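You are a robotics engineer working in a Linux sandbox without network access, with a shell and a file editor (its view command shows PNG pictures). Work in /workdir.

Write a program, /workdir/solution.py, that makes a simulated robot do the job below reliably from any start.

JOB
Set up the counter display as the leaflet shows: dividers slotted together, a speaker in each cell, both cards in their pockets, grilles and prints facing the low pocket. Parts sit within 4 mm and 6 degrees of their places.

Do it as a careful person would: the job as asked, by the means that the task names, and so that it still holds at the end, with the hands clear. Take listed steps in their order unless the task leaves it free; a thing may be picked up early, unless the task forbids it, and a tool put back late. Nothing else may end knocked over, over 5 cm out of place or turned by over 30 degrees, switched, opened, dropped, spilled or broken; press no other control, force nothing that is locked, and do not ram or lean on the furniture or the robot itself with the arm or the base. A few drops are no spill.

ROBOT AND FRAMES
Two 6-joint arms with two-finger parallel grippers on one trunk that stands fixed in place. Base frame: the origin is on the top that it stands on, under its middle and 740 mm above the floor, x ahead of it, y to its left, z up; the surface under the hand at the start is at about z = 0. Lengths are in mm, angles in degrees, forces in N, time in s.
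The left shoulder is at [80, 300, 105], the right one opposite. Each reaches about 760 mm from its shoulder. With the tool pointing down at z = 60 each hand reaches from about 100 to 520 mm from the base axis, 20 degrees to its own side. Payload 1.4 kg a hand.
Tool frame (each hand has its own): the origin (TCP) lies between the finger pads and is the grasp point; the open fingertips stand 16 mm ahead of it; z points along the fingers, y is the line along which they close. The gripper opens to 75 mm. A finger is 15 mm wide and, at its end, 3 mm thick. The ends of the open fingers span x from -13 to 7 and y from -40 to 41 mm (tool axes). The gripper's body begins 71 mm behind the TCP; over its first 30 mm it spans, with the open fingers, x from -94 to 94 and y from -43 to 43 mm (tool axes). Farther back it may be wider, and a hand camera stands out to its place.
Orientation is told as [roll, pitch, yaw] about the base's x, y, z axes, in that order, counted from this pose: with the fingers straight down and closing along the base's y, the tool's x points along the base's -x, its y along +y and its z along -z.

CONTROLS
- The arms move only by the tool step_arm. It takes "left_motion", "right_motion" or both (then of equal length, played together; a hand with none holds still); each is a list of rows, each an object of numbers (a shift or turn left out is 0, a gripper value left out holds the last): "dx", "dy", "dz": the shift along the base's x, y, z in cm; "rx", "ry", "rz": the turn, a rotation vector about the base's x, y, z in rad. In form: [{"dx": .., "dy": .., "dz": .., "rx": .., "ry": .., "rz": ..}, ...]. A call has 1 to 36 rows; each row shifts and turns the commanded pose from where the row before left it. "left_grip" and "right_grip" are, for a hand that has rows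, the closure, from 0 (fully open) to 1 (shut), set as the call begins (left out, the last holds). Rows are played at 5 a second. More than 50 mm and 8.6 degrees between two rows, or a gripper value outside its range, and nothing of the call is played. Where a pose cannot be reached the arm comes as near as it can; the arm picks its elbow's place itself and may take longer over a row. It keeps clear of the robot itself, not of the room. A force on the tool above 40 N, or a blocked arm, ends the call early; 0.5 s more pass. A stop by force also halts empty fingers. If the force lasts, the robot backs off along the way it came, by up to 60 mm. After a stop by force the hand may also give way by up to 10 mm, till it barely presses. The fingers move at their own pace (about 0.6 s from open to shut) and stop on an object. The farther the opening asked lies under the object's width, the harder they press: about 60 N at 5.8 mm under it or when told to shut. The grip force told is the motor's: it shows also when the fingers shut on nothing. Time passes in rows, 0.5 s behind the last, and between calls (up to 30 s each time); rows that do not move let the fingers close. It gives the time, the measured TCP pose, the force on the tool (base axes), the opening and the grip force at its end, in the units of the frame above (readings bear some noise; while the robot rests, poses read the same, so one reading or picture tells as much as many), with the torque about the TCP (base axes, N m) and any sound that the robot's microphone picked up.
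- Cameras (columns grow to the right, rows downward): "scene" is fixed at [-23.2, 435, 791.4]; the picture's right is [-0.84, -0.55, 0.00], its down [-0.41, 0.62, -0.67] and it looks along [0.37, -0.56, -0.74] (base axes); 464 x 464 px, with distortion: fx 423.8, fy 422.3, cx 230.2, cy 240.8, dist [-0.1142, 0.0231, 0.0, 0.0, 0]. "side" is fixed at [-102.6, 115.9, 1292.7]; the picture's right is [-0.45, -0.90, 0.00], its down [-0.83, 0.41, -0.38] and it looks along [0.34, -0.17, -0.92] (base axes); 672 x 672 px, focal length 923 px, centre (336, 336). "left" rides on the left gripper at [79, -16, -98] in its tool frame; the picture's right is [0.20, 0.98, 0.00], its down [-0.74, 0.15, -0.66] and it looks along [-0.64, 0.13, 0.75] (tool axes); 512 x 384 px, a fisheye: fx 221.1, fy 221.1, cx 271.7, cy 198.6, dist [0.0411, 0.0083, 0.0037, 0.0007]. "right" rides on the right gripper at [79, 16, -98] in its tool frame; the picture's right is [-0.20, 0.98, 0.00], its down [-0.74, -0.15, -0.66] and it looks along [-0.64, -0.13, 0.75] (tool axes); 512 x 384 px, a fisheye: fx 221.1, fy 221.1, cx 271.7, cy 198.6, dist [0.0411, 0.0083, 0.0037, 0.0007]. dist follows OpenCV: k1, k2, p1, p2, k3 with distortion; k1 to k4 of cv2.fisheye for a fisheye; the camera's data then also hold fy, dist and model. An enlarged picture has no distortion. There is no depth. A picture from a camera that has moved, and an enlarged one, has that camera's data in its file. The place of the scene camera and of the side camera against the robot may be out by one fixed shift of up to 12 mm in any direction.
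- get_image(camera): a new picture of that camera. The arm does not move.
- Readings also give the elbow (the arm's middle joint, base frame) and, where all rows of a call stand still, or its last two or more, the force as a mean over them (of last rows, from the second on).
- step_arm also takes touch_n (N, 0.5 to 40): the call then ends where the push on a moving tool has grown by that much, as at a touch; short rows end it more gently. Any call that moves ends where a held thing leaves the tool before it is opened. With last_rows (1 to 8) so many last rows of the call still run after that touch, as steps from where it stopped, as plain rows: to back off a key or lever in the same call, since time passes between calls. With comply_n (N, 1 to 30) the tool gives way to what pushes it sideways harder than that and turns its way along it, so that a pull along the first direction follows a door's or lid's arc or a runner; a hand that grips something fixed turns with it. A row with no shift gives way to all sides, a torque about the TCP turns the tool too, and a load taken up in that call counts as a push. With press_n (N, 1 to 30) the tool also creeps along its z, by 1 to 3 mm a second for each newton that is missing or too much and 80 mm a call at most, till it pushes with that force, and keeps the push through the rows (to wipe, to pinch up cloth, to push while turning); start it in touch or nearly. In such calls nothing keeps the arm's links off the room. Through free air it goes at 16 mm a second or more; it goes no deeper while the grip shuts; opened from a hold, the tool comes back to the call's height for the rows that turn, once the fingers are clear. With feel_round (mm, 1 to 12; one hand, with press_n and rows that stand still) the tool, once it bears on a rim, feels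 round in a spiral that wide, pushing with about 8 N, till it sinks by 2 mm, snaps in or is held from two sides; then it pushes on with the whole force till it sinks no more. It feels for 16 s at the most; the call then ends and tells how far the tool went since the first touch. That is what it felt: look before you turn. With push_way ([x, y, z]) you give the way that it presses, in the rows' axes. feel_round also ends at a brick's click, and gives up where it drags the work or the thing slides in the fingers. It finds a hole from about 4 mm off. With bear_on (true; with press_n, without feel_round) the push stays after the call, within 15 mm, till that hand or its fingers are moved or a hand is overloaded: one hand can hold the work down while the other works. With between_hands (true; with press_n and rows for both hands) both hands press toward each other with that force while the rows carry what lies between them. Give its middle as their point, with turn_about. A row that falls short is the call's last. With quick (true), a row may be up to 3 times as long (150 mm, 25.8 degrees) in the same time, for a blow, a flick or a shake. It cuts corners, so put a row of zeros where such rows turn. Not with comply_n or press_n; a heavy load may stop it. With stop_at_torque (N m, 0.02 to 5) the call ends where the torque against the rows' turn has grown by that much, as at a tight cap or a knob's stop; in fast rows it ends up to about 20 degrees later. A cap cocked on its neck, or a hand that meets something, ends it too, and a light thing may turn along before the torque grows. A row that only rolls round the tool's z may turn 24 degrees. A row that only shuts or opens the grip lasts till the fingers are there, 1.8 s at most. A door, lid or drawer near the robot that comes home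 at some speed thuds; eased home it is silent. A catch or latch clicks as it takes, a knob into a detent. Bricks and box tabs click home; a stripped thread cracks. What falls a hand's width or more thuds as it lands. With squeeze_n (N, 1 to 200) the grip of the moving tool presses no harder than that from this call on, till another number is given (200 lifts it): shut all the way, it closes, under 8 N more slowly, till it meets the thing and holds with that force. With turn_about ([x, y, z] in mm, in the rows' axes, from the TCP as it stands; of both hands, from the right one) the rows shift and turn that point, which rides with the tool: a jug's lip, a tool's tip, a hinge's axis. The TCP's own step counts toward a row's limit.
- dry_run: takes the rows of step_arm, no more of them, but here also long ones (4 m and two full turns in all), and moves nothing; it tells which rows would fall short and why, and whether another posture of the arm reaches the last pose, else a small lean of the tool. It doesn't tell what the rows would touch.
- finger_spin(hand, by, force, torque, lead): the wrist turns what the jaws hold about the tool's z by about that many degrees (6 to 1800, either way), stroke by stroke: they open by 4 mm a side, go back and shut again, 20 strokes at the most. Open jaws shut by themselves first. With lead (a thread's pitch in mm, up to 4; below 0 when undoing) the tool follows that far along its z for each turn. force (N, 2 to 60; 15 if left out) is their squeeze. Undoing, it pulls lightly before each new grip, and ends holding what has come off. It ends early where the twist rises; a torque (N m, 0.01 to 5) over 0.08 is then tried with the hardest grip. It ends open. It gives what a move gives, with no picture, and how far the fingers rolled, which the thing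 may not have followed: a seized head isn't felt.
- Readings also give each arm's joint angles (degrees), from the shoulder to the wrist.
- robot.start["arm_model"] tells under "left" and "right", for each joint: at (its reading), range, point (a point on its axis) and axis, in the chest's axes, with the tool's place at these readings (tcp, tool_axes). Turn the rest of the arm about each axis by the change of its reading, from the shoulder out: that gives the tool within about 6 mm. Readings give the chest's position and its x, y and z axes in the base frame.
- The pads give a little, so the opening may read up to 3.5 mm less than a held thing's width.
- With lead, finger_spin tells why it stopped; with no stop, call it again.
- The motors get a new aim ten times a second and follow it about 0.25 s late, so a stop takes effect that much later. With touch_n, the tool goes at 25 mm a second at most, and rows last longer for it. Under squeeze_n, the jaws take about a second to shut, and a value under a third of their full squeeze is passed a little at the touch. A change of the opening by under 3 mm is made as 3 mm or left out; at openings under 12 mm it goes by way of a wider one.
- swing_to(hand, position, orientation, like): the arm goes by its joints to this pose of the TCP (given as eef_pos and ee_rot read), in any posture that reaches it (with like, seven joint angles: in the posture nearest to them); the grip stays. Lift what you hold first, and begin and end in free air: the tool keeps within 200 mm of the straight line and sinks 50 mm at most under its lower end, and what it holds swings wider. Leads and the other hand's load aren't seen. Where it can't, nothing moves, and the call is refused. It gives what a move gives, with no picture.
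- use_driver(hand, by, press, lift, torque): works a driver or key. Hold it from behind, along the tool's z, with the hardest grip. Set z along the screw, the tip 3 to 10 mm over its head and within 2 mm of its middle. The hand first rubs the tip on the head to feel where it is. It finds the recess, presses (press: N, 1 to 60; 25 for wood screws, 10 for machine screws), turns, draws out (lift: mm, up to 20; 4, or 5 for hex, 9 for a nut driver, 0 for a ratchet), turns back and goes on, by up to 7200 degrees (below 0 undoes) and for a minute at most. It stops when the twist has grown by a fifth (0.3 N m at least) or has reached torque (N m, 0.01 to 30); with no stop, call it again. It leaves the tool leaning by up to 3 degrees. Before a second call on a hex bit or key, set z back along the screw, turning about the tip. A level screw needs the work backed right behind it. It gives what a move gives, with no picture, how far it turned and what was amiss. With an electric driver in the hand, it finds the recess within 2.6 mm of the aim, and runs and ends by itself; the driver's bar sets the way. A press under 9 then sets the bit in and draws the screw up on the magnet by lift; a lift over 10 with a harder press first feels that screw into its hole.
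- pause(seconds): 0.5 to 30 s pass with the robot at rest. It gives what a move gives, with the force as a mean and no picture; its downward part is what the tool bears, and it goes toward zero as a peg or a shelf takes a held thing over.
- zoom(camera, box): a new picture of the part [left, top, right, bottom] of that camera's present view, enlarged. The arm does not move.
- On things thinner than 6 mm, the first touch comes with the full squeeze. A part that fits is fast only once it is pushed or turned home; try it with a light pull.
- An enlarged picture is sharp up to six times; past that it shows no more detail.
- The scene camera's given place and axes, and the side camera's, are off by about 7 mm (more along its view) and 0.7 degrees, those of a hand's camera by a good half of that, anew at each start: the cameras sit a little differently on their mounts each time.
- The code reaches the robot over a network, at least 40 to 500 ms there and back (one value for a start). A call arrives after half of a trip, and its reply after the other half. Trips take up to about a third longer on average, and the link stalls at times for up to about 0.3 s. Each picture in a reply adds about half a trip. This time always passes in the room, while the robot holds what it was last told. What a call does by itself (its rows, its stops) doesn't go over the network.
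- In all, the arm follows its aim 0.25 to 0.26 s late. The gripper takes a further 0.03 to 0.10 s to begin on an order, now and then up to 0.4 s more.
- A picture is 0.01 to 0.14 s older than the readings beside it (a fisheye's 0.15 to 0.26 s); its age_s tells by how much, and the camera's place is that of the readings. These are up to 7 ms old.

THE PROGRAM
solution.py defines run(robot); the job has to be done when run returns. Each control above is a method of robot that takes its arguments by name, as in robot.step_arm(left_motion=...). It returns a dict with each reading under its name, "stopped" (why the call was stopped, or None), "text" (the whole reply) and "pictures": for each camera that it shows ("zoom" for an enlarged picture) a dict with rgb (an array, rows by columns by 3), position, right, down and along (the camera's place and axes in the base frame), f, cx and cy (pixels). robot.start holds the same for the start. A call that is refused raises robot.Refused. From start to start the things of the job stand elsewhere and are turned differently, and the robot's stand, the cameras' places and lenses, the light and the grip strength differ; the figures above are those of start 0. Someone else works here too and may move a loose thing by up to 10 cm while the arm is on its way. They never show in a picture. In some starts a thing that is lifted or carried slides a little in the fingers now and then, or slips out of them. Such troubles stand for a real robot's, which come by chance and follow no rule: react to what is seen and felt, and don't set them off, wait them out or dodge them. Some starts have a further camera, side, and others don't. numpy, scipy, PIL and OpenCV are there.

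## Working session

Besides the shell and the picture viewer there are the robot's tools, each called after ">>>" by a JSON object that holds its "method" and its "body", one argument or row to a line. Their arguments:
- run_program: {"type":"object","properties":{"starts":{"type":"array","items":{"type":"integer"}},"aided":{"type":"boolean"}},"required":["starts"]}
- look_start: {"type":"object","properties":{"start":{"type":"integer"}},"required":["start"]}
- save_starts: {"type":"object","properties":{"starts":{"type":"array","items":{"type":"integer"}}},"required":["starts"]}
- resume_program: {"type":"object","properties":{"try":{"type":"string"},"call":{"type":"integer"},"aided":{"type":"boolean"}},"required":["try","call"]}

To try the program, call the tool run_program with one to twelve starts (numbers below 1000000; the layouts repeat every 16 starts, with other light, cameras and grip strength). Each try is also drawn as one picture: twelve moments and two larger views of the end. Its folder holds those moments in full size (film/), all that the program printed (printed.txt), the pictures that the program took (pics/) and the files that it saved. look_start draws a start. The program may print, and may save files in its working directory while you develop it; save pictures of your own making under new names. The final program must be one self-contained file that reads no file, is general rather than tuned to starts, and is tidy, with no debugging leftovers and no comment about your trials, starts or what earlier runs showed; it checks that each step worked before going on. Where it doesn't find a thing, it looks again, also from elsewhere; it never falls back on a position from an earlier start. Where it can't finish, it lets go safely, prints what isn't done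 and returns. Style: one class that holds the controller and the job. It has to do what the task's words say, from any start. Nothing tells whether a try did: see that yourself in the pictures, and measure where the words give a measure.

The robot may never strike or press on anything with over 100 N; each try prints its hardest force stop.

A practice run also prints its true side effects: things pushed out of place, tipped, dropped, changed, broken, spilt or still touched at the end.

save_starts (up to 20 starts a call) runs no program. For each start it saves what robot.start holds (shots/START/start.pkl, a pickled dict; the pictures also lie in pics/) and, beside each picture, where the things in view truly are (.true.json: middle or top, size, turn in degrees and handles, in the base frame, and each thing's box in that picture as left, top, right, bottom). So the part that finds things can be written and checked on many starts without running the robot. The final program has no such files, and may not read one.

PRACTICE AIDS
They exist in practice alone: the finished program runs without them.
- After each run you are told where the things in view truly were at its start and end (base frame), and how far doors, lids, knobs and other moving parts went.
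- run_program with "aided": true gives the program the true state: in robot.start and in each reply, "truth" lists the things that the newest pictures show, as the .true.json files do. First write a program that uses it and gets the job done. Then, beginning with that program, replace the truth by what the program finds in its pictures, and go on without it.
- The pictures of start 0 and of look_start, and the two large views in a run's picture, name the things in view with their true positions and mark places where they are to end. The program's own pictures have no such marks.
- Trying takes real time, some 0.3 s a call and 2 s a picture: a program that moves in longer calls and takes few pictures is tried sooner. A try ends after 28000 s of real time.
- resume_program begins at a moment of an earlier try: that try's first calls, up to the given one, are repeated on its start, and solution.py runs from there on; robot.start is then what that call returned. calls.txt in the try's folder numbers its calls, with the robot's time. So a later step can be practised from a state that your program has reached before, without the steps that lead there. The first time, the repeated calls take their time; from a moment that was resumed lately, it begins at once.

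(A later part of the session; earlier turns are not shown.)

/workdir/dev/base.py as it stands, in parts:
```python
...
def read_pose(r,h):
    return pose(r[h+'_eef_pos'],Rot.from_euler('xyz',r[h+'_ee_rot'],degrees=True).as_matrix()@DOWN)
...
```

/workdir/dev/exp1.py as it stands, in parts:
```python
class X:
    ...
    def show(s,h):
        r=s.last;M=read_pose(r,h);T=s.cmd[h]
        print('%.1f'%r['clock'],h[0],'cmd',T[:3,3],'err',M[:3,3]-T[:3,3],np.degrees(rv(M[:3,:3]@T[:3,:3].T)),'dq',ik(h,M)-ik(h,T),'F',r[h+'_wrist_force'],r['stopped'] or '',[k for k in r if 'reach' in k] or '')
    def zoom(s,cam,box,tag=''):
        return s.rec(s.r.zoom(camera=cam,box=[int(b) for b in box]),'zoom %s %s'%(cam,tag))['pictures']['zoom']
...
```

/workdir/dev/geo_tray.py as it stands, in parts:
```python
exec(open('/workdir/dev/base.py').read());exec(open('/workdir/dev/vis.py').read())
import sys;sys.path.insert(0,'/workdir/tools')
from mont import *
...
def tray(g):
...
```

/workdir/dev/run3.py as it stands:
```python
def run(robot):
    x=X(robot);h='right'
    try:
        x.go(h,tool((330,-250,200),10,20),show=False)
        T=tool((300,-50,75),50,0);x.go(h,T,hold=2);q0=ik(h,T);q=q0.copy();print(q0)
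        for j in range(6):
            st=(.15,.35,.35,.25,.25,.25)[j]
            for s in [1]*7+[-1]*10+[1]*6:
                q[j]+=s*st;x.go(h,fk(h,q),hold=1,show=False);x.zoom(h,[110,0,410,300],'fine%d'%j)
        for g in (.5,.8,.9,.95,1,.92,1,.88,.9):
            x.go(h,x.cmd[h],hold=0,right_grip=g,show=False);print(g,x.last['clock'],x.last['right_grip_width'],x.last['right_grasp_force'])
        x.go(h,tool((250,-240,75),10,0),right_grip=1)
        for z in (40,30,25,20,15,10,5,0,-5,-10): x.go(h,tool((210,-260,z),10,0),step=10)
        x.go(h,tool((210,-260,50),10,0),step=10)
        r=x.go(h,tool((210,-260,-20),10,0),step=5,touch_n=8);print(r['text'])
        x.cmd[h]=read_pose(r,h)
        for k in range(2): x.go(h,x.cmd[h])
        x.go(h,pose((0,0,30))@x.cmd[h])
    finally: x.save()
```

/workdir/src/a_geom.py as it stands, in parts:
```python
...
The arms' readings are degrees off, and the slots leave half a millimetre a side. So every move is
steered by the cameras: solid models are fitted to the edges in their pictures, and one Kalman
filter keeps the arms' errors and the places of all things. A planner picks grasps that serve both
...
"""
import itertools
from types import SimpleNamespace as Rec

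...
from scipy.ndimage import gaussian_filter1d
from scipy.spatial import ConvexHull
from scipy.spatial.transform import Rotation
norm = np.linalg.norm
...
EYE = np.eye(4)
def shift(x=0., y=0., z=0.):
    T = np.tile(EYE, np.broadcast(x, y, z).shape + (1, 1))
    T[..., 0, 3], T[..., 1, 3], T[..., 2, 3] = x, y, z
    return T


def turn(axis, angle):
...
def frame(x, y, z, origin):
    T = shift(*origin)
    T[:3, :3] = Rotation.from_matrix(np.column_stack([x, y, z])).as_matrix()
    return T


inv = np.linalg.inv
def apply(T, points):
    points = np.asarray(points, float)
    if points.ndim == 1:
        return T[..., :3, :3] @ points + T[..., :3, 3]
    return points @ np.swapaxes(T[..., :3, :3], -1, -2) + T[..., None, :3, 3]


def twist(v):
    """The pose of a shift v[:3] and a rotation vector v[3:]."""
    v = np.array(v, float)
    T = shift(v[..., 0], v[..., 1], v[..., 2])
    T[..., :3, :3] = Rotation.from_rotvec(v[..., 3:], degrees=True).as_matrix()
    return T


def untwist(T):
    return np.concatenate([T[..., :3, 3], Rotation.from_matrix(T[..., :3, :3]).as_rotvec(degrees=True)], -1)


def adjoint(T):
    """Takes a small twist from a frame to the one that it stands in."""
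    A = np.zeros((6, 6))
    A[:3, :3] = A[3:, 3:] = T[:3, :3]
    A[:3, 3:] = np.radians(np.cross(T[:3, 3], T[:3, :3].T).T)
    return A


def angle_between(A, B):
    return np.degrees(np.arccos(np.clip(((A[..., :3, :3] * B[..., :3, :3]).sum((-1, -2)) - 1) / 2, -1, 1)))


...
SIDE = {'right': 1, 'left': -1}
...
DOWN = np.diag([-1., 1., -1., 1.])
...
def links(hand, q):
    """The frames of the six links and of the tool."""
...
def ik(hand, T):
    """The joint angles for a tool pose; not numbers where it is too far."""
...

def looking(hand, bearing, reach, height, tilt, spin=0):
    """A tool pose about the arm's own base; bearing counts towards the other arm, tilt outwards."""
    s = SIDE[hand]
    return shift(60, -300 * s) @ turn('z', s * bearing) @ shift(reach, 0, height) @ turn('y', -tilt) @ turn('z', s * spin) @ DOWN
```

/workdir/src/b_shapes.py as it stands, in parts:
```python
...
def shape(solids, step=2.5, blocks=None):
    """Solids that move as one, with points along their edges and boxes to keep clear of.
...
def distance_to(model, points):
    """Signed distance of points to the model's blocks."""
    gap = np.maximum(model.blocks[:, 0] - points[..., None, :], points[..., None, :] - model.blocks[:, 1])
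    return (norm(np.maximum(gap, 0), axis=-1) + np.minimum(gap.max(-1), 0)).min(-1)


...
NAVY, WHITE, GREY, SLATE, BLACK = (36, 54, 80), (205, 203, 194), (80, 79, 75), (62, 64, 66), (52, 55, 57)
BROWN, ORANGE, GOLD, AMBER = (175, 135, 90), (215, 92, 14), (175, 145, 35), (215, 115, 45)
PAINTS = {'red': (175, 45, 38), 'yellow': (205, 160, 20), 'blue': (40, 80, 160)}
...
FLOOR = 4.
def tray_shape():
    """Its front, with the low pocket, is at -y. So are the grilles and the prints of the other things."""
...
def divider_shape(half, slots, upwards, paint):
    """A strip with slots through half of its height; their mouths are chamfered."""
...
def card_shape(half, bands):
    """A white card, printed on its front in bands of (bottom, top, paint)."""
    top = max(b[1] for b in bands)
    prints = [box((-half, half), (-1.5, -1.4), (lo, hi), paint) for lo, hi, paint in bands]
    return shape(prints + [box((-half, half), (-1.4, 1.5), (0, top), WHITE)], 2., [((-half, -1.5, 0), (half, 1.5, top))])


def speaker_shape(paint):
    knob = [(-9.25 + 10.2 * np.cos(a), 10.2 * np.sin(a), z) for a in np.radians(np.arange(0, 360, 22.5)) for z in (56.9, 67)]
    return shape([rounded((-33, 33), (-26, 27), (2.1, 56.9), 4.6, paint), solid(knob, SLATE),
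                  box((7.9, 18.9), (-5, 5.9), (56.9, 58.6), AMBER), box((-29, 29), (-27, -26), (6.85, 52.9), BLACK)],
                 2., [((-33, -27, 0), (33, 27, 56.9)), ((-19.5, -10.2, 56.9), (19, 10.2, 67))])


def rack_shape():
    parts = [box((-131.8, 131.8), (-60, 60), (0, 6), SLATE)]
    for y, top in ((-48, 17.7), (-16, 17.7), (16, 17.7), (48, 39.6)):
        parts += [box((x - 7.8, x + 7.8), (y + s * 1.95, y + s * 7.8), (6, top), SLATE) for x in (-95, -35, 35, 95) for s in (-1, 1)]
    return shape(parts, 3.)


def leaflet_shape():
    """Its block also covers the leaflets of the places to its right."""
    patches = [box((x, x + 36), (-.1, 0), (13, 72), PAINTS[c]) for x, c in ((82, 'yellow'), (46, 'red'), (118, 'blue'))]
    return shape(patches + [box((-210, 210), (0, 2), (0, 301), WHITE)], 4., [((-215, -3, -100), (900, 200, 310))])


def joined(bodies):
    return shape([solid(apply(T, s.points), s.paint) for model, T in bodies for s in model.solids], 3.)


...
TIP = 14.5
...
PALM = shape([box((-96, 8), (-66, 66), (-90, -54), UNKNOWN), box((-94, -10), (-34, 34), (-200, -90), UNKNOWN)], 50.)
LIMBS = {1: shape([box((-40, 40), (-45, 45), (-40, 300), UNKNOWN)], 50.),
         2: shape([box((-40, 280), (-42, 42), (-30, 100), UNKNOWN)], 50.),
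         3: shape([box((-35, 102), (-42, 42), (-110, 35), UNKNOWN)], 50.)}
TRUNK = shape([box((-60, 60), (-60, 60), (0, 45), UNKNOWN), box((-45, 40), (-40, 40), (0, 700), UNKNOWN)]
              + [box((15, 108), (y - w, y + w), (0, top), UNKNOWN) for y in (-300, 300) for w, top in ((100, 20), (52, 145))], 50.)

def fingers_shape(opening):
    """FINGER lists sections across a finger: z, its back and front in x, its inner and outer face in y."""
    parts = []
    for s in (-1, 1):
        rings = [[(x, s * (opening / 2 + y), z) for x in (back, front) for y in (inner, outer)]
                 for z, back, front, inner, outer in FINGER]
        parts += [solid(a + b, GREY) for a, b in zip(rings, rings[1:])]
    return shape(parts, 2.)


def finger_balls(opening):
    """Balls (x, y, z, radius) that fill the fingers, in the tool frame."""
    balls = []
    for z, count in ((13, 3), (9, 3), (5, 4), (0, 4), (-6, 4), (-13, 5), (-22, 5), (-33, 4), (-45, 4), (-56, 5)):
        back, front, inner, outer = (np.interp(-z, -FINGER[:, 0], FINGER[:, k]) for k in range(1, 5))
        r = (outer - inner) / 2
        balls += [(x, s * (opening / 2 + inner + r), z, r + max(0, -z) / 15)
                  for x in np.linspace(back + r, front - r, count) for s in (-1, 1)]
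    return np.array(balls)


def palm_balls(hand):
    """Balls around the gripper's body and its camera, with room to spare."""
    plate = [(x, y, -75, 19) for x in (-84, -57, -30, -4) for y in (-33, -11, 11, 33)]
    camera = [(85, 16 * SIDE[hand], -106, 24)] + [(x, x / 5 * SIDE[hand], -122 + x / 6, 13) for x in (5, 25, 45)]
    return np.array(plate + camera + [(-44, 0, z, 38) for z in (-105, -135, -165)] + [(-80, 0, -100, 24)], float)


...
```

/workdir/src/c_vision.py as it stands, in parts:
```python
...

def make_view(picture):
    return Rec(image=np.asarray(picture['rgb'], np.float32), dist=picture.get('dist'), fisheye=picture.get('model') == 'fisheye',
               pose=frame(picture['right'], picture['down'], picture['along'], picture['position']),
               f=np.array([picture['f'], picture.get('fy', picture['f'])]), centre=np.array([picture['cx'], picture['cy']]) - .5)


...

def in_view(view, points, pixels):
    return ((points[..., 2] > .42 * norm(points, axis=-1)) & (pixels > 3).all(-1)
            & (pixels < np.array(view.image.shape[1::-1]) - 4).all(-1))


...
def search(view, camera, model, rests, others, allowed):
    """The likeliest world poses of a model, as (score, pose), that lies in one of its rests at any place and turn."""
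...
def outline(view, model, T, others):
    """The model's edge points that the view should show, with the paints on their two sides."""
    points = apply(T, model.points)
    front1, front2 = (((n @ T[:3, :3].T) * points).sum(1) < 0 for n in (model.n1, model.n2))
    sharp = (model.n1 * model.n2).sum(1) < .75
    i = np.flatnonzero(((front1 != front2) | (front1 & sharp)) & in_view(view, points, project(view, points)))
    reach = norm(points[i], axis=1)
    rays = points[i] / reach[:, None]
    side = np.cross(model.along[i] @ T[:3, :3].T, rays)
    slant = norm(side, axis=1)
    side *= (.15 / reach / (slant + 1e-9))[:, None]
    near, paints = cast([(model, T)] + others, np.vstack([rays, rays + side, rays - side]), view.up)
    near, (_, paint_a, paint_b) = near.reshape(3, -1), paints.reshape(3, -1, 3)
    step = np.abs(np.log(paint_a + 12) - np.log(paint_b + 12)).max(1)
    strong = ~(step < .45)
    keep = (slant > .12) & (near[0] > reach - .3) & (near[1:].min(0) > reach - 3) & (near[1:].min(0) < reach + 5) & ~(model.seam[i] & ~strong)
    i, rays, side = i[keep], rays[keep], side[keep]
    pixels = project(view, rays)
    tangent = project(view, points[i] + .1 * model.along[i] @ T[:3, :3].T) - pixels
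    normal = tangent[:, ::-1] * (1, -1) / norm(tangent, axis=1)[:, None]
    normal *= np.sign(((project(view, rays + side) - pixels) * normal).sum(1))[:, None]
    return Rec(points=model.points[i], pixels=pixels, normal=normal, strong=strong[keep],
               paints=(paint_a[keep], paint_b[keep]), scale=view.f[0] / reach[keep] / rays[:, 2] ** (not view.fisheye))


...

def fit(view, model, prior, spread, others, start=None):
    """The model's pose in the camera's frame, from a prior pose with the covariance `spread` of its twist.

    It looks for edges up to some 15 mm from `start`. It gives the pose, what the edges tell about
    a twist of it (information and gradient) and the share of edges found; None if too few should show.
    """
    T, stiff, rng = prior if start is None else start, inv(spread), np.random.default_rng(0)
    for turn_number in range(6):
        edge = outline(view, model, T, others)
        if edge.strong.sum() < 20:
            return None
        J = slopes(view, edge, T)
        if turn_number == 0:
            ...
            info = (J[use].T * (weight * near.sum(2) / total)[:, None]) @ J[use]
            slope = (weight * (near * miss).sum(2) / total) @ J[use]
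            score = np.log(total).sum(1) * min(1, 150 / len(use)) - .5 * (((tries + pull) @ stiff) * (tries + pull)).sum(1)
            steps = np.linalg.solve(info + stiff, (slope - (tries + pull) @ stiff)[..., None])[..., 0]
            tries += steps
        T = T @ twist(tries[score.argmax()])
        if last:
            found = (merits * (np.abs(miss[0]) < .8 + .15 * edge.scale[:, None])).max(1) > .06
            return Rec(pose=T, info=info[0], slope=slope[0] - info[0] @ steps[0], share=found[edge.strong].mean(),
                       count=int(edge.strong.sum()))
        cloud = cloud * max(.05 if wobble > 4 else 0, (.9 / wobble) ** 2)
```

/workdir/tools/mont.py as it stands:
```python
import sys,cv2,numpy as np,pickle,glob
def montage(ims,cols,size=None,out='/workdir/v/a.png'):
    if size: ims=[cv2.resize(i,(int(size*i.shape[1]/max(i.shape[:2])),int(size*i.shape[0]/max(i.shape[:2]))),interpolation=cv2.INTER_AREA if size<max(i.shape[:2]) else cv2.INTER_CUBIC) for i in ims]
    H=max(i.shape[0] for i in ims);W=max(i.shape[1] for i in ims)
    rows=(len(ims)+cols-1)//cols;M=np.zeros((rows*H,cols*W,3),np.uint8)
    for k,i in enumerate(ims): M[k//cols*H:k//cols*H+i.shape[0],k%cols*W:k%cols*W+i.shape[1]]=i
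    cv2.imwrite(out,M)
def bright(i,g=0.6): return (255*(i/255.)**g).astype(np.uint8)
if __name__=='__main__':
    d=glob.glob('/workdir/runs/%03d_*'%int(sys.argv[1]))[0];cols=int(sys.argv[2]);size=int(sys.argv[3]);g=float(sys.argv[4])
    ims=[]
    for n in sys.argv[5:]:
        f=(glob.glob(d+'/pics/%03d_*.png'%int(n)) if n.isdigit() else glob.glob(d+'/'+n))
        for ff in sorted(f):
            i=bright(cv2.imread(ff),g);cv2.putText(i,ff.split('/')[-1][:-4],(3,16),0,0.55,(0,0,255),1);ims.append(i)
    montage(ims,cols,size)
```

View /workdir/v/a.png

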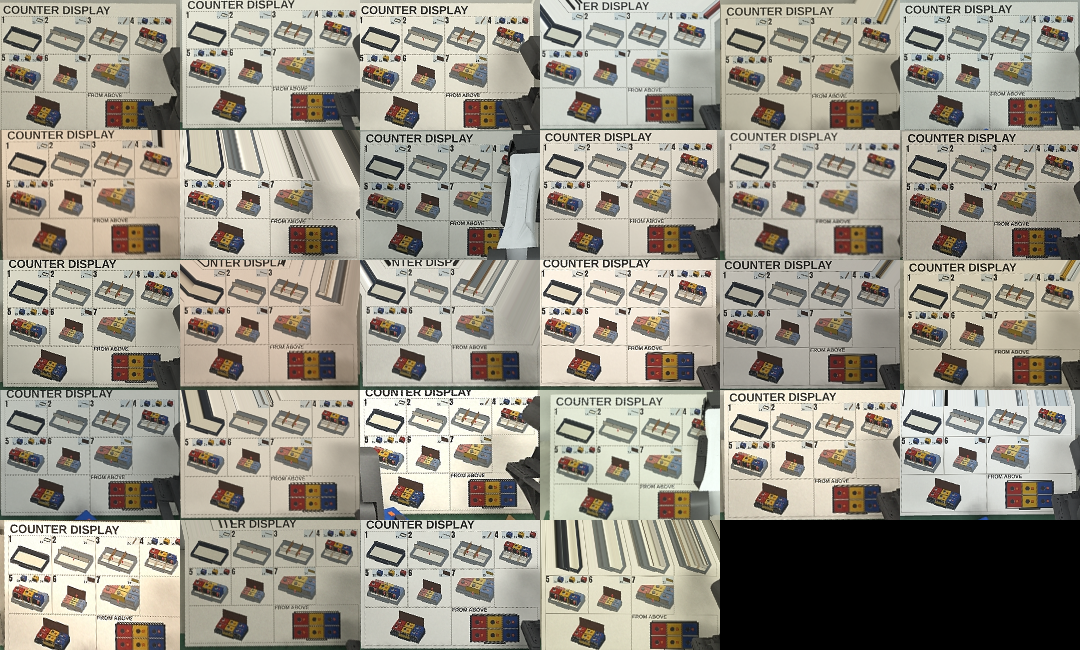

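```bash
cd /workdir
python3 - <<'E'
import re
s=open('src/c_vision.py').read()
a=s.index("def make_view");b=s.index("def in_view")
s=s[:a]+'''def camera_pose(picture):
    return frame(picture['right'], picture['down'], picture['along'], picture['position'])


def project(view, points):
    """Pixels of points in the camera's frame."""
    return points[..., :2] / np.maximum(points[..., 2], norm(points, axis=-1) / 5)[..., None] * view.f + view.centre


def rays_of(view, pixels):
    rays = np.c_[(pixels - view.centre) / view.f, np.ones(len(pixels))]
    return rays / norm(rays, axis=1)[:, None]


'''+s[b:]
s=s.replace("scale=view.f[0] / reach[keep] / rays[:, 2] ** (not view.fisheye))","scale=view.f / reach[keep] / rays[:, 2])")
s=s.replace('''    It looks for edges up to some 15 mm from `start`. It gives the pose, what the edges tell about
    a twist of it (information and gradient) and the share of edges found; None if too few should show.''','''    It looks for edges up to some 15 mm from `start`. It gives the pose, the twist of it that the edges
    alone would add, its covariance, and the share of edges found; None if too few edges should show.''')
s=s.replace('''            return Rec(pose=T, info=info[0], slope=slope[0] - info[0] @ steps[0], share=found[edge.strong].mean(),
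                       count=int(edge.strong.sum()))''','''            spread = inv(info[0] + 1e-3 * np.eye(6))
            return Rec(pose=T, offset=spread @ (slope[0] - info[0] @ steps[0]), spread=6 * spread + FIT_FLOOR,
                       share=found[edge.strong].mean(), count=int(edge.strong.sum()))''')
s=s.replace('''def fit(view''','''FIT_FLOOR = np.diag([.08, .08, .08, .04, .04, .04]) ** 2


def fit(view''')
open('src/c_vision.py','w').write(s)
s=open('src/a_geom.py').read()
s=s.replace("import itertools\n","import functools\nimport itertools\n").replace("from scipy.spatial import ConvexHull","from scipy.sparse.csgraph import dijkstra\nfrom scipy.spatial import ConvexHull")
s=s.replace('''def angle_between''','''def between(A, B, count):
    """Poses on the straight way from A to B, without A."""
    share = np.linspace(0, 1, count + 1)[1:, None]
    poses = A @ twist(share * untwist(inv(A) @ B))
    return poses


def angle_between''').replace('''    share = np.linspace(0, 1, count + 1)[1:, None]
    poses = A @ twist(share * untwist(inv(A) @ B))
    return poses
''','''    return A @ twist(np.linspace(0, untwist(inv(A) @ B), count + 1)[1:])
''')
s=s.replace('''def looking(''','''def read_pose(reply, hand):
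    T = shift(*reply[hand + '_eef_pos'])
    T[:3, :3] = Rotation.from_euler('xyz', reply[hand + '_ee_rot'], degrees=True).as_matrix()
    return T @ DOWN


def looking(''')
open('src/a_geom.py','w').write(s)
s=open('src/b_shapes.py').read()
s=s.replace("def fingers_shape(opening):","@functools.cache\ndef fingers_shape(opening):").replace("def finger_balls(opening):","@functools.cache\ndef finger_balls(opening):")
open('src/b_shapes.py','w').write(s)
E
cat > src/d_parts.py <<'E'
# ---------------------------------------------------------------- the parts and their places

TILTS = (0, 10, 20, 30, 40, 50, 60, 75, 90, 120, 150)
HALF_TURNS = turn('z', np.array([0, 180]))
ON_ANY_SIDE = np.array([EYE, turn('x', 90), turn('x', -90), turn('y', 90), turn('y', -90)])


def grasps_on(model, across, tips):
    """Tool poses in a part's frame. The fingers close along y of `across`; their tips are at (x, z, cost)."""
    width = np.abs(across[:3, 1]) @ (model.hi - model.lo)
    grasps = []
    for (x, z, cost), tilt, flip in itertools.product(tips, sorted({180, *TILTS, *(-t for t in TILTS)}), (0, 180)):
        G = across @ shift(x, 0, z) @ turn('y', tilt) @ turn('z', flip) @ DOWN @ shift(z=-TIP)
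        palm = np.vstack([palm_balls(hand)[:16] for hand in SIDE])
        if ((distance_to(model, apply(G, palm[:, :3])) > palm[:, 3]).all()
                and distance_to(model, apply(G, (0, 0, TIP - 7))) < 0 < distance_to(model, apply(G, (0, 0, TIP - 48)))):
            grasps.append(Rec(pose=G, width=width, cost=cost))
    return grasps


def kind(model, grasps, rests=EYE[None], alike=EYE[None]):
    """A kind of part: how it may be held, may rest on the table, and may be turned without looking different."""
    lo, hi = model.lo, model.hi
    grid = [np.linspace(a, b, 2 + int((b - a) / 25)) for a, b in zip(lo, hi)]
    corners = np.array(list(itertools.product(*zip(lo, hi))))
    return Rec(model=model, grasps=grasps, rests=shift(z=-apply(rests, corners)[..., 2].min(1)) @ rests, alike=alike,
               balls=np.array([(*p, 0) for p in itertools.product(*grid)]), feet=corners[::2])


def strip_kind(model, xs, zs, lever, **more):
    return kind(model, grasps_on(model, EYE, [(x, z, (x / lever) ** 2) for x in sorted({*xs, *(-x for x in xs)}) for z in zs]), **more)


def speaker_kind(paint):
    model = speaker_shape(paint)
    tips = [(0, 31, 0), (0, 39.5, .3), (0, 44, .6)]
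    return kind(model, grasps_on(model, EYE, tips) + grasps_on(model, turn('z', 90), [(x, z, c + .4) for x, z, c in tips]), ON_ANY_SIDE)


KINDS = {
    'tray': kind(tray_shape(), []),
    'rack': kind(rack_shape(), []),
    'leaflet': Rec(model=leaflet_shape(), rests=turn('x', -29)[None]),
    'long divider': strip_kind(divider_shape(110, (-35.75, 35.75), True, WHITE), (0, 15, 60, 95), (16,), 20, alike=HALF_TURNS),
    'short divider': strip_kind(divider_shape(57.5, (0,), False, BROWN), (14, 24, 44), (16,), 25, alike=HALF_TURNS),
    'header card': strip_kind(card_shape(100, [(65, 135, ORANGE), (0, 65, NAVY)]), (0, 40, 80), (25, 70, 110), 50),
    'price card': strip_kind(card_shape(45, [(0, 36, GOLD)]), (0, 32), (12, 27), 30),
    **{colour + ' speaker': speaker_kind(paint) for colour, paint in PAINTS.items()}}

IN_RACK = {'header card': shift(0, 48, 6), 'price card': shift(65, -16, 6), 'long divider': shift(0, 16, 6),
           'short divider 1': shift(-71, -48, 6), 'short divider 2': shift(71, -48, 6)}
SPEAKERS = [f'{colour} speaker {k}' for colour in PAINTS for k in (1, 2)]


def place(kind_name, pose, depth, entry, aside=0, release=EYE):
    """A place in the tray. The part is let go at `release` from its pose, which is `depth` below the rim.

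    It comes in from `entry` above that, and on its way down keeps `aside` (along its y) of taller things.
    """
    return Rec(kind=kind_name, pose=pose, release=pose @ release, depth=depth, entry=entry, aside=aside, filled=None)


def steps():
    """The places, by the leaflet's steps."""
    rows = [[place(colour + ' speaker', shift(x, y, FLOOR), 30, 82, -3 * (colour == 'never'))
             for colour, x in zip(PAINTS, (-71.8, 0, 71.8))] for y in (29.8, -29.8)]
    return [[place('long divider', shift(z=FLOOR), 26, 60)],
            [place('short divider', shift(x, 0, FLOOR) @ turn('z', 90), 26, 60) for x in (-35.75, 35.75)],
            *rows,
            [place('header card', shift(0, 63.2, FLOOR), 38, 56, 14)],
            [place('price card', shift(0, -63.2, FLOOR), 8, 50, -14, shift(z=10) @ turn('x', 6) @ shift(z=-4))]]


E
cat > src/e_filter.py <<'E'
# ---------------------------------------------------------------- the controller and the job

# Standard deviations: per joint, or of x, y, z and the turns about them.
JOINT_ZERO = (2, 2, 2, 2, 2, 2)
JOINT_PLAY = np.array([.12, .15, .15, .2, .2, .2])
ANYWHERE = (40, 40, .3, .1, .1, 20)
NUDGED = (5, 5, 0, 0, 0, 3)
SETTLED = (1, 1, 2, 1, 1, 1.5)
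GRIPPED = (2.5, .3, 2.5, 1.2, 3, .7)

PLAY_SPAN = np.array([2, 10, 10, 10, 10, 10])
FRICTION = np.array([.2, .55, .45, .3, .3, .3])
BACKLASH = np.array([.16, 0, 0, 0, 0, 0])
HAND_ZOOM = [110, 0, 410, 300]


class DisplayJob:
    """The controller and the job. A step that goes wrong raises RuntimeError, and is then planned anew."""

    def __init__(self, robot):
        self.robot, self.steps = robot, steps()
        self.x, self.P, self.nodes, self.arms = np.zeros(0), np.zeros((0, 0)), {}, {}
        pictures = robot.start['pictures']
        for hand in SIDE:
            T = read_pose(robot.start, hand)
            self.arms[hand] = Rec(read=ik(hand, T), command=T, slack=np.zeros(6), opening=robot.start[hand + '_grip_width'],
                                  zero=self.grow(JOINT_ZERO), play=self.grow(JOINT_PLAY), load=None, grasp=None)
            self.add(hand + ' camera', hand, inv(T) @ camera_pose(pictures[hand]), (2.5, 2.5, 4, .4, .4, .4))
            self.add(hand + ' fingers', hand, EYE, (.2, .1, .2, .1, .1, .1))
        self.fixed = {camera: [0, 0, *p['rgb'].shape[1::-1]] for camera, p in pictures.items() if camera not in SIDE}
        for camera in self.fixed:
            self.add(camera + ' camera', None, camera_pose(pictures[camera]), (7, 7, 12, .7, .7, .7))
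        self.things = ['tray', 'rack', *IN_RACK, 'leaflet', *SPEAKERS]
        for name in self.things:
            self.add(name, *(('rack', IN_RACK[name], (2, .3, .2, .3, .1, .2)) if name in IN_RACK else (None, None, ANYWHERE)))

    # ------------------------------------------------------------ what is where

    def grow(self, sigmas):
        """Adds six unknowns to the filter."""
        block = slice(len(self.x), len(self.x) + 6)
        self.x, self.P = np.pad(self.x, (0, 6)), np.pad(self.P, (0, 6))
        self.P[block, block] = np.diag(sigmas) ** 2
        return block

    def add(self, name, parent, base, sigmas):
        """A node stands at base, times a twist in the filter, in its parent's frame. Without a base it is lost."""
        self.nodes[name] = Rec(parent=parent, base=base, block=self.grow(sigmas), kind=KINDS.get(name.rstrip(' 12')))

    def put(self, name, parent, base, sigmas):
        node = self.nodes[name]
        node.parent, node.base = parent, base
        self.x[node.block] = self.P[node.block] = self.P[:, node.block] = 0
        self.loosen(name, sigmas)

    def doubt(self, name, sigmas):
        """The covariance of a node's twist for moves along its parent's axes. A held thing turns about the fingertips."""
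        node = self.nodes[name]
        A = adjoint(inv(node.base) @ shift(*((0, 0, TIP - 5) if node.parent in SIDE else node.base[:3, 3])))
        return A @ np.diag(sigmas) ** 2 @ A.T

    def loosen(self, name, sigmas):
        block = self.nodes[name].block
        self.P[block, block] += self.doubt(name, sigmas)

    def joints(self, hand):
        arm = self.arms[hand]
        return arm.read + arm.slack + self.x[arm.zero] + self.x[arm.play]

    def locate(self, name):
        """The world pose of a node or a hand, and how its twist in the world depends on the filter's unknowns."""
        if name is None or name in SIDE:
            J = np.zeros((6, len(self.x)))
            if name is None:
                return EYE, J
            frames, s = links(name, self.joints(name)), SIDE[name]
            axes = [adjoint(F)[:, k] * sign for F, k, sign in zip(frames, (5, 4, 4, 4, 3, 5), (s, 1, 1, 1, -s, -s))]
            J[:, self.arms[name].zero] = J[:, self.arms[name].play] = np.transpose(axes)
            return frames[-1], J
        node = self.nodes[name]
        T, J = self.locate(node.parent)
        T = T @ node.base @ twist(self.x[node.block])
        J[:, node.block] = adjoint(T)
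        return T, J

    def pose(self, name, seen_from=None):
        return inv(self.locate(seen_from)[0]) @ self.locate(name)[0]

    def relative(self, camera, name):
        """A thing's pose in a camera's frame, how its twist depends on the unknowns, and that twist's covariance."""
        (C, by_camera), (T, by_thing) = self.locate(camera), self.locate(name)
        H = adjoint(inv(T)) @ (by_thing - by_camera)
        return inv(C) @ T, H, H @ self.P @ H.T

    def known(self, name):
        node = self.nodes.get(name)
        return node is None or node.base is not None and self.known(node.parent)

    def contents(self, name):
        return [thing for thing in self.things if self.nodes[thing].parent == name]

    def model(self, name):
        node = self.nodes[name]
        return node.kind.model if node.kind else fingers_shape(round(max(self.arms[node.parent].opening, 0), 1))

    def bodies(self, skip=(), hands=SIDE):
        """The shapes and world poses of all known things and of the robot."""
        names = [*self.things, *(hand + ' fingers' for hand in hands)]
        bodies = [(self.model(name), self.pose(name)) for name in names if name not in skip and self.known(name)]
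        for hand in hands:
            frames = links(hand, self.joints(hand))
            bodies += [(PALM, frames[-1])] + [(limb, frames[k]) for k, limb in LIMBS.items()]
        return bodies + [(TRUNK, EYE)]

    def note_joints(self, hand, read):
        """The part of a joint's error that is not constant is forgotten as the joint turns."""
        arm = self.arms[hand]
        keep = np.exp(-np.abs(read - arm.read) / PLAY_SPAN)
        self.x[arm.play] *= keep
        self.P[arm.play] *= keep[:, None]
        self.P[:, arm.play] *= keep
        self.P[arm.play, arm.play] += np.diag(JOINT_PLAY ** 2 * (1 - keep ** 2))
        arm.slack, arm.read = np.clip(arm.slack - read + arm.read, -BACKLASH, BACKLASH), read

    def surprise(self, view, name, found):
        """The squared Mahalanobis distance of a fitted pose from the expected one."""
        T, _, spread = self.relative(view.camera, name)
        miss = found.offset - untwist(inv(found.pose) @ T)
        return miss @ np.linalg.solve(spread + found.spread, miss)

    def update(self, view, name, found):
        before = self.x.copy()
        for _ in range(3):
            T, H, spread = self.relative(view.camera, name)
            gain = self.P @ H.T @ inv(spread + found.spread)
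            self.x = before + gain @ (found.offset - untwist(inv(found.pose) @ T) - H @ (before - self.x))
        P = self.P - gain @ H @ self.P
        self.P = (P + P.T) / 2

    # ------------------------------------------------------------ seeing

    def picture(self, camera):
        picture = self.robot.zoom(camera=camera, box=self.fixed.get(camera, HAND_ZOOM))['pictures']['zoom']
        if camera in SIDE:
            self.note_joints(camera, ik(camera, camera_pose(picture) @ inv(self.nodes[camera + ' camera'].base)))
        return Rec(camera=camera + ' camera', image=np.asarray(picture['rgb'], np.float32), f=picture['f'],
                   centre=np.array([picture['cx'], picture['cy']]) - .5, up=self.pose(camera + ' camera')[2, :3])

    def others(self, view, skip):
        back = inv(self.pose(view.camera))
        return [(model, back @ T) for model, T in self.bodies(skip)]

    def track(self, view, name):
        """Fits a thing near where it should be. Tells whether it is there, or None if the view can't show it."""
        parent = self.nodes[name].parent
        leeway = GRIPPED if parent in SIDE else SETTLED if parent else NUDGED
        prior, _, spread = self.relative(view.camera, name)
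        model, others = self.model(name), self.others(view, [name])
        found = fit(view, model, prior, spread + self.doubt(name, leeway) / 100, others)
        if found is None:
            return None
        if found.share < .9 and name in self.things:
            wider = fit(view, model, prior, spread + self.doubt(name, leeway), others)
            if wider and wider.share > found.share + .03:
                found = wider
        if found.share < .65:
            return False
        if name in self.things and self.surprise(view, name, found) > 30:
            self.loosen(name, leeway)
        if self.surprise(view, name, found) > 60:
            return False
        self.update(view, name, found)
        return True

    def hunt(self, view, name):
        """Searches a whole picture for a thing that rests on the table, with all that it holds."""
        node, group = self.nodes[name], [name, *self.contents(name)]
        members = [(self.model(thing), EYE if thing == name else self.nodes[thing].base) for thing in group]
        model = joined(members[1:] + members[:1] if name == 'rack' else members) if group[1:] else self.model(name)
        taken = [(self.model(t), self.pose(t)) for t in self.things if t not in group and self.known(t) and not self.nodes[t].parent]

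        def allowed(poses):
            middle = apply(poses, node.kind.model.points.mean(0))
            free = [distance_to(other, apply(inv(T), middle)) > 15 for other, T in taken]
            return np.all([middle[:, 0] > 0, middle[:, 0] < 750, np.abs(middle[:, 1]) < 560, *free], 0)

        camera, others = self.pose(view.camera), self.others(view, group)
        by_camera, best = self.locate(view.camera)[1], None
        for score, T in search(view, camera, model, node.kind.rests, others, allowed)[:3]:
            H, A = adjoint(inv(T)) @ by_camera, adjoint(inv(T) @ shift(*T[:3, 3]))
            spread, found = H @ self.P @ H.T + A @ np.diag(ANYWHERE) ** 2 @ A.T, None
            for _ in range(3 * (score > .25)):
                found = fit(view, model, inv(camera) @ T, spread, others, found and found.pose)
                if found and found.share > .7 and (not best or found.share + score / 2 > best[0]):
                    best = found.share + score / 2, T, found
                if not found or not .35 < found.share < .9:
                    break
        if best:
            if node.parent or not self.known(name) or self.surprise(view, name, best[2]) > 30:
                self.put(name, None, best[1], ANYWHERE)
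            self.update(view, name, best[2])
        return bool(best)

E
cat > dev/lib.py <<'E'
import sys,pickle,glob,time,copy,json
sys.path.insert(0,'/workdir/tools')
exec(compile(''.join(open(_f).read() for _f in sorted(glob.glob('/workdir/src/*.py'))),'/workdir/v/all.py','exec'))
open('/workdir/v/all.py','w').write(''.join(open(_f).read() for _f in sorted(glob.glob('/workdir/src/*.py'))))
from mont import montage,bright
np.set_printoptions(precision=2,suppress=True,linewidth=170)
def overlay(v,model,T,others=(),k=2,im=None,col=(0,0,255),rad=20):
    e=outline(v,model,T,list(others))
    if im is None: im=cv2.resize(bright(v.image[:,:,::-1],.6),None,fx=k,fy=k,interpolation=cv2.INTER_CUBIC)
    for p,s in zip(e.pixels,e.strong): cv2.circle(im,tuple((((p+.5)*k-.5)*16).astype(int)),rad,col if s else (255,255,0),-1,cv2.LINE_AA,4)
    return im
def plots(panels,W=1500,H=170,out='/workdir/v/a.png'):
    ims=[]
    for P in panels:
        im=np.full((H,W,3),255,np.uint8);lo=min(np.min(y) for y in P);hi=max(np.max(y) for y in P)+1e-6
        st=10**np.floor(np.log10((hi-lo)/2));st*=5 if (hi-lo)/st>12 else 1
        Y=lambda y:(H-8-(np.asarray(y)-lo)/(hi-lo)*(H-16))
        for g in np.arange(np.ceil(lo/st)*st,hi,st): cv2.line(im,(0,int(Y(g))),(W,int(Y(g))),(215,215,215));cv2.putText(im,'%g'%round(g,4),(0,int(Y(g))),0,.4,(0,0,0))
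        for y,c in zip(P,[(0,0,0),(255,0,0),(0,0,255),(0,160,0),(200,0,200)]):
            p=np.c_[np.linspace(35,W-5,len(y)),Y(y)].astype(np.int32);cv2.polylines(im,[p],False,c,1,cv2.LINE_AA)
            for a in p: cv2.circle(im,tuple(int(b) for b in a),2,c,-1)
        im[-1]=0;ims.append(im)
    cv2.imwrite(out,np.vstack(ims))
E
python3 - <<'E'
import time;t=time.time()
exec(open('/workdir/dev/lib.py').read())
print(time.time()-t,{k:len(getattr(v,'grasps',[])) for k,v in KINDS.items()})
E
sed -n '/def rack_shape/,/return/p' src/b_shapes.py
```

```text
0.9159519672393799 {'tray': 0, 'rack': 0, 'leaflet': 0, 'long divider': 222, 'short divider': 230, 'header card': 192, 'price card': 232, 'red speaker': 256, 'yellow speaker': 256, 'blue speaker': 256}
def rack_shape():
    parts = [box((-131.8, 131.8), (-60, 60), (0, 6), SLATE)]
    for y, top in ((-48, 17.7), (-16, 17.7), (16, 17.7), (48, 39.6)):
        parts += [box((x - 7.8, x + 7.8), (y + s * 1.95, y + s * 7.8), (6, top), SLATE) for x in (-95, -35, 35, 95) for s in (-1, 1)]
    return shape(parts, 3.)
```

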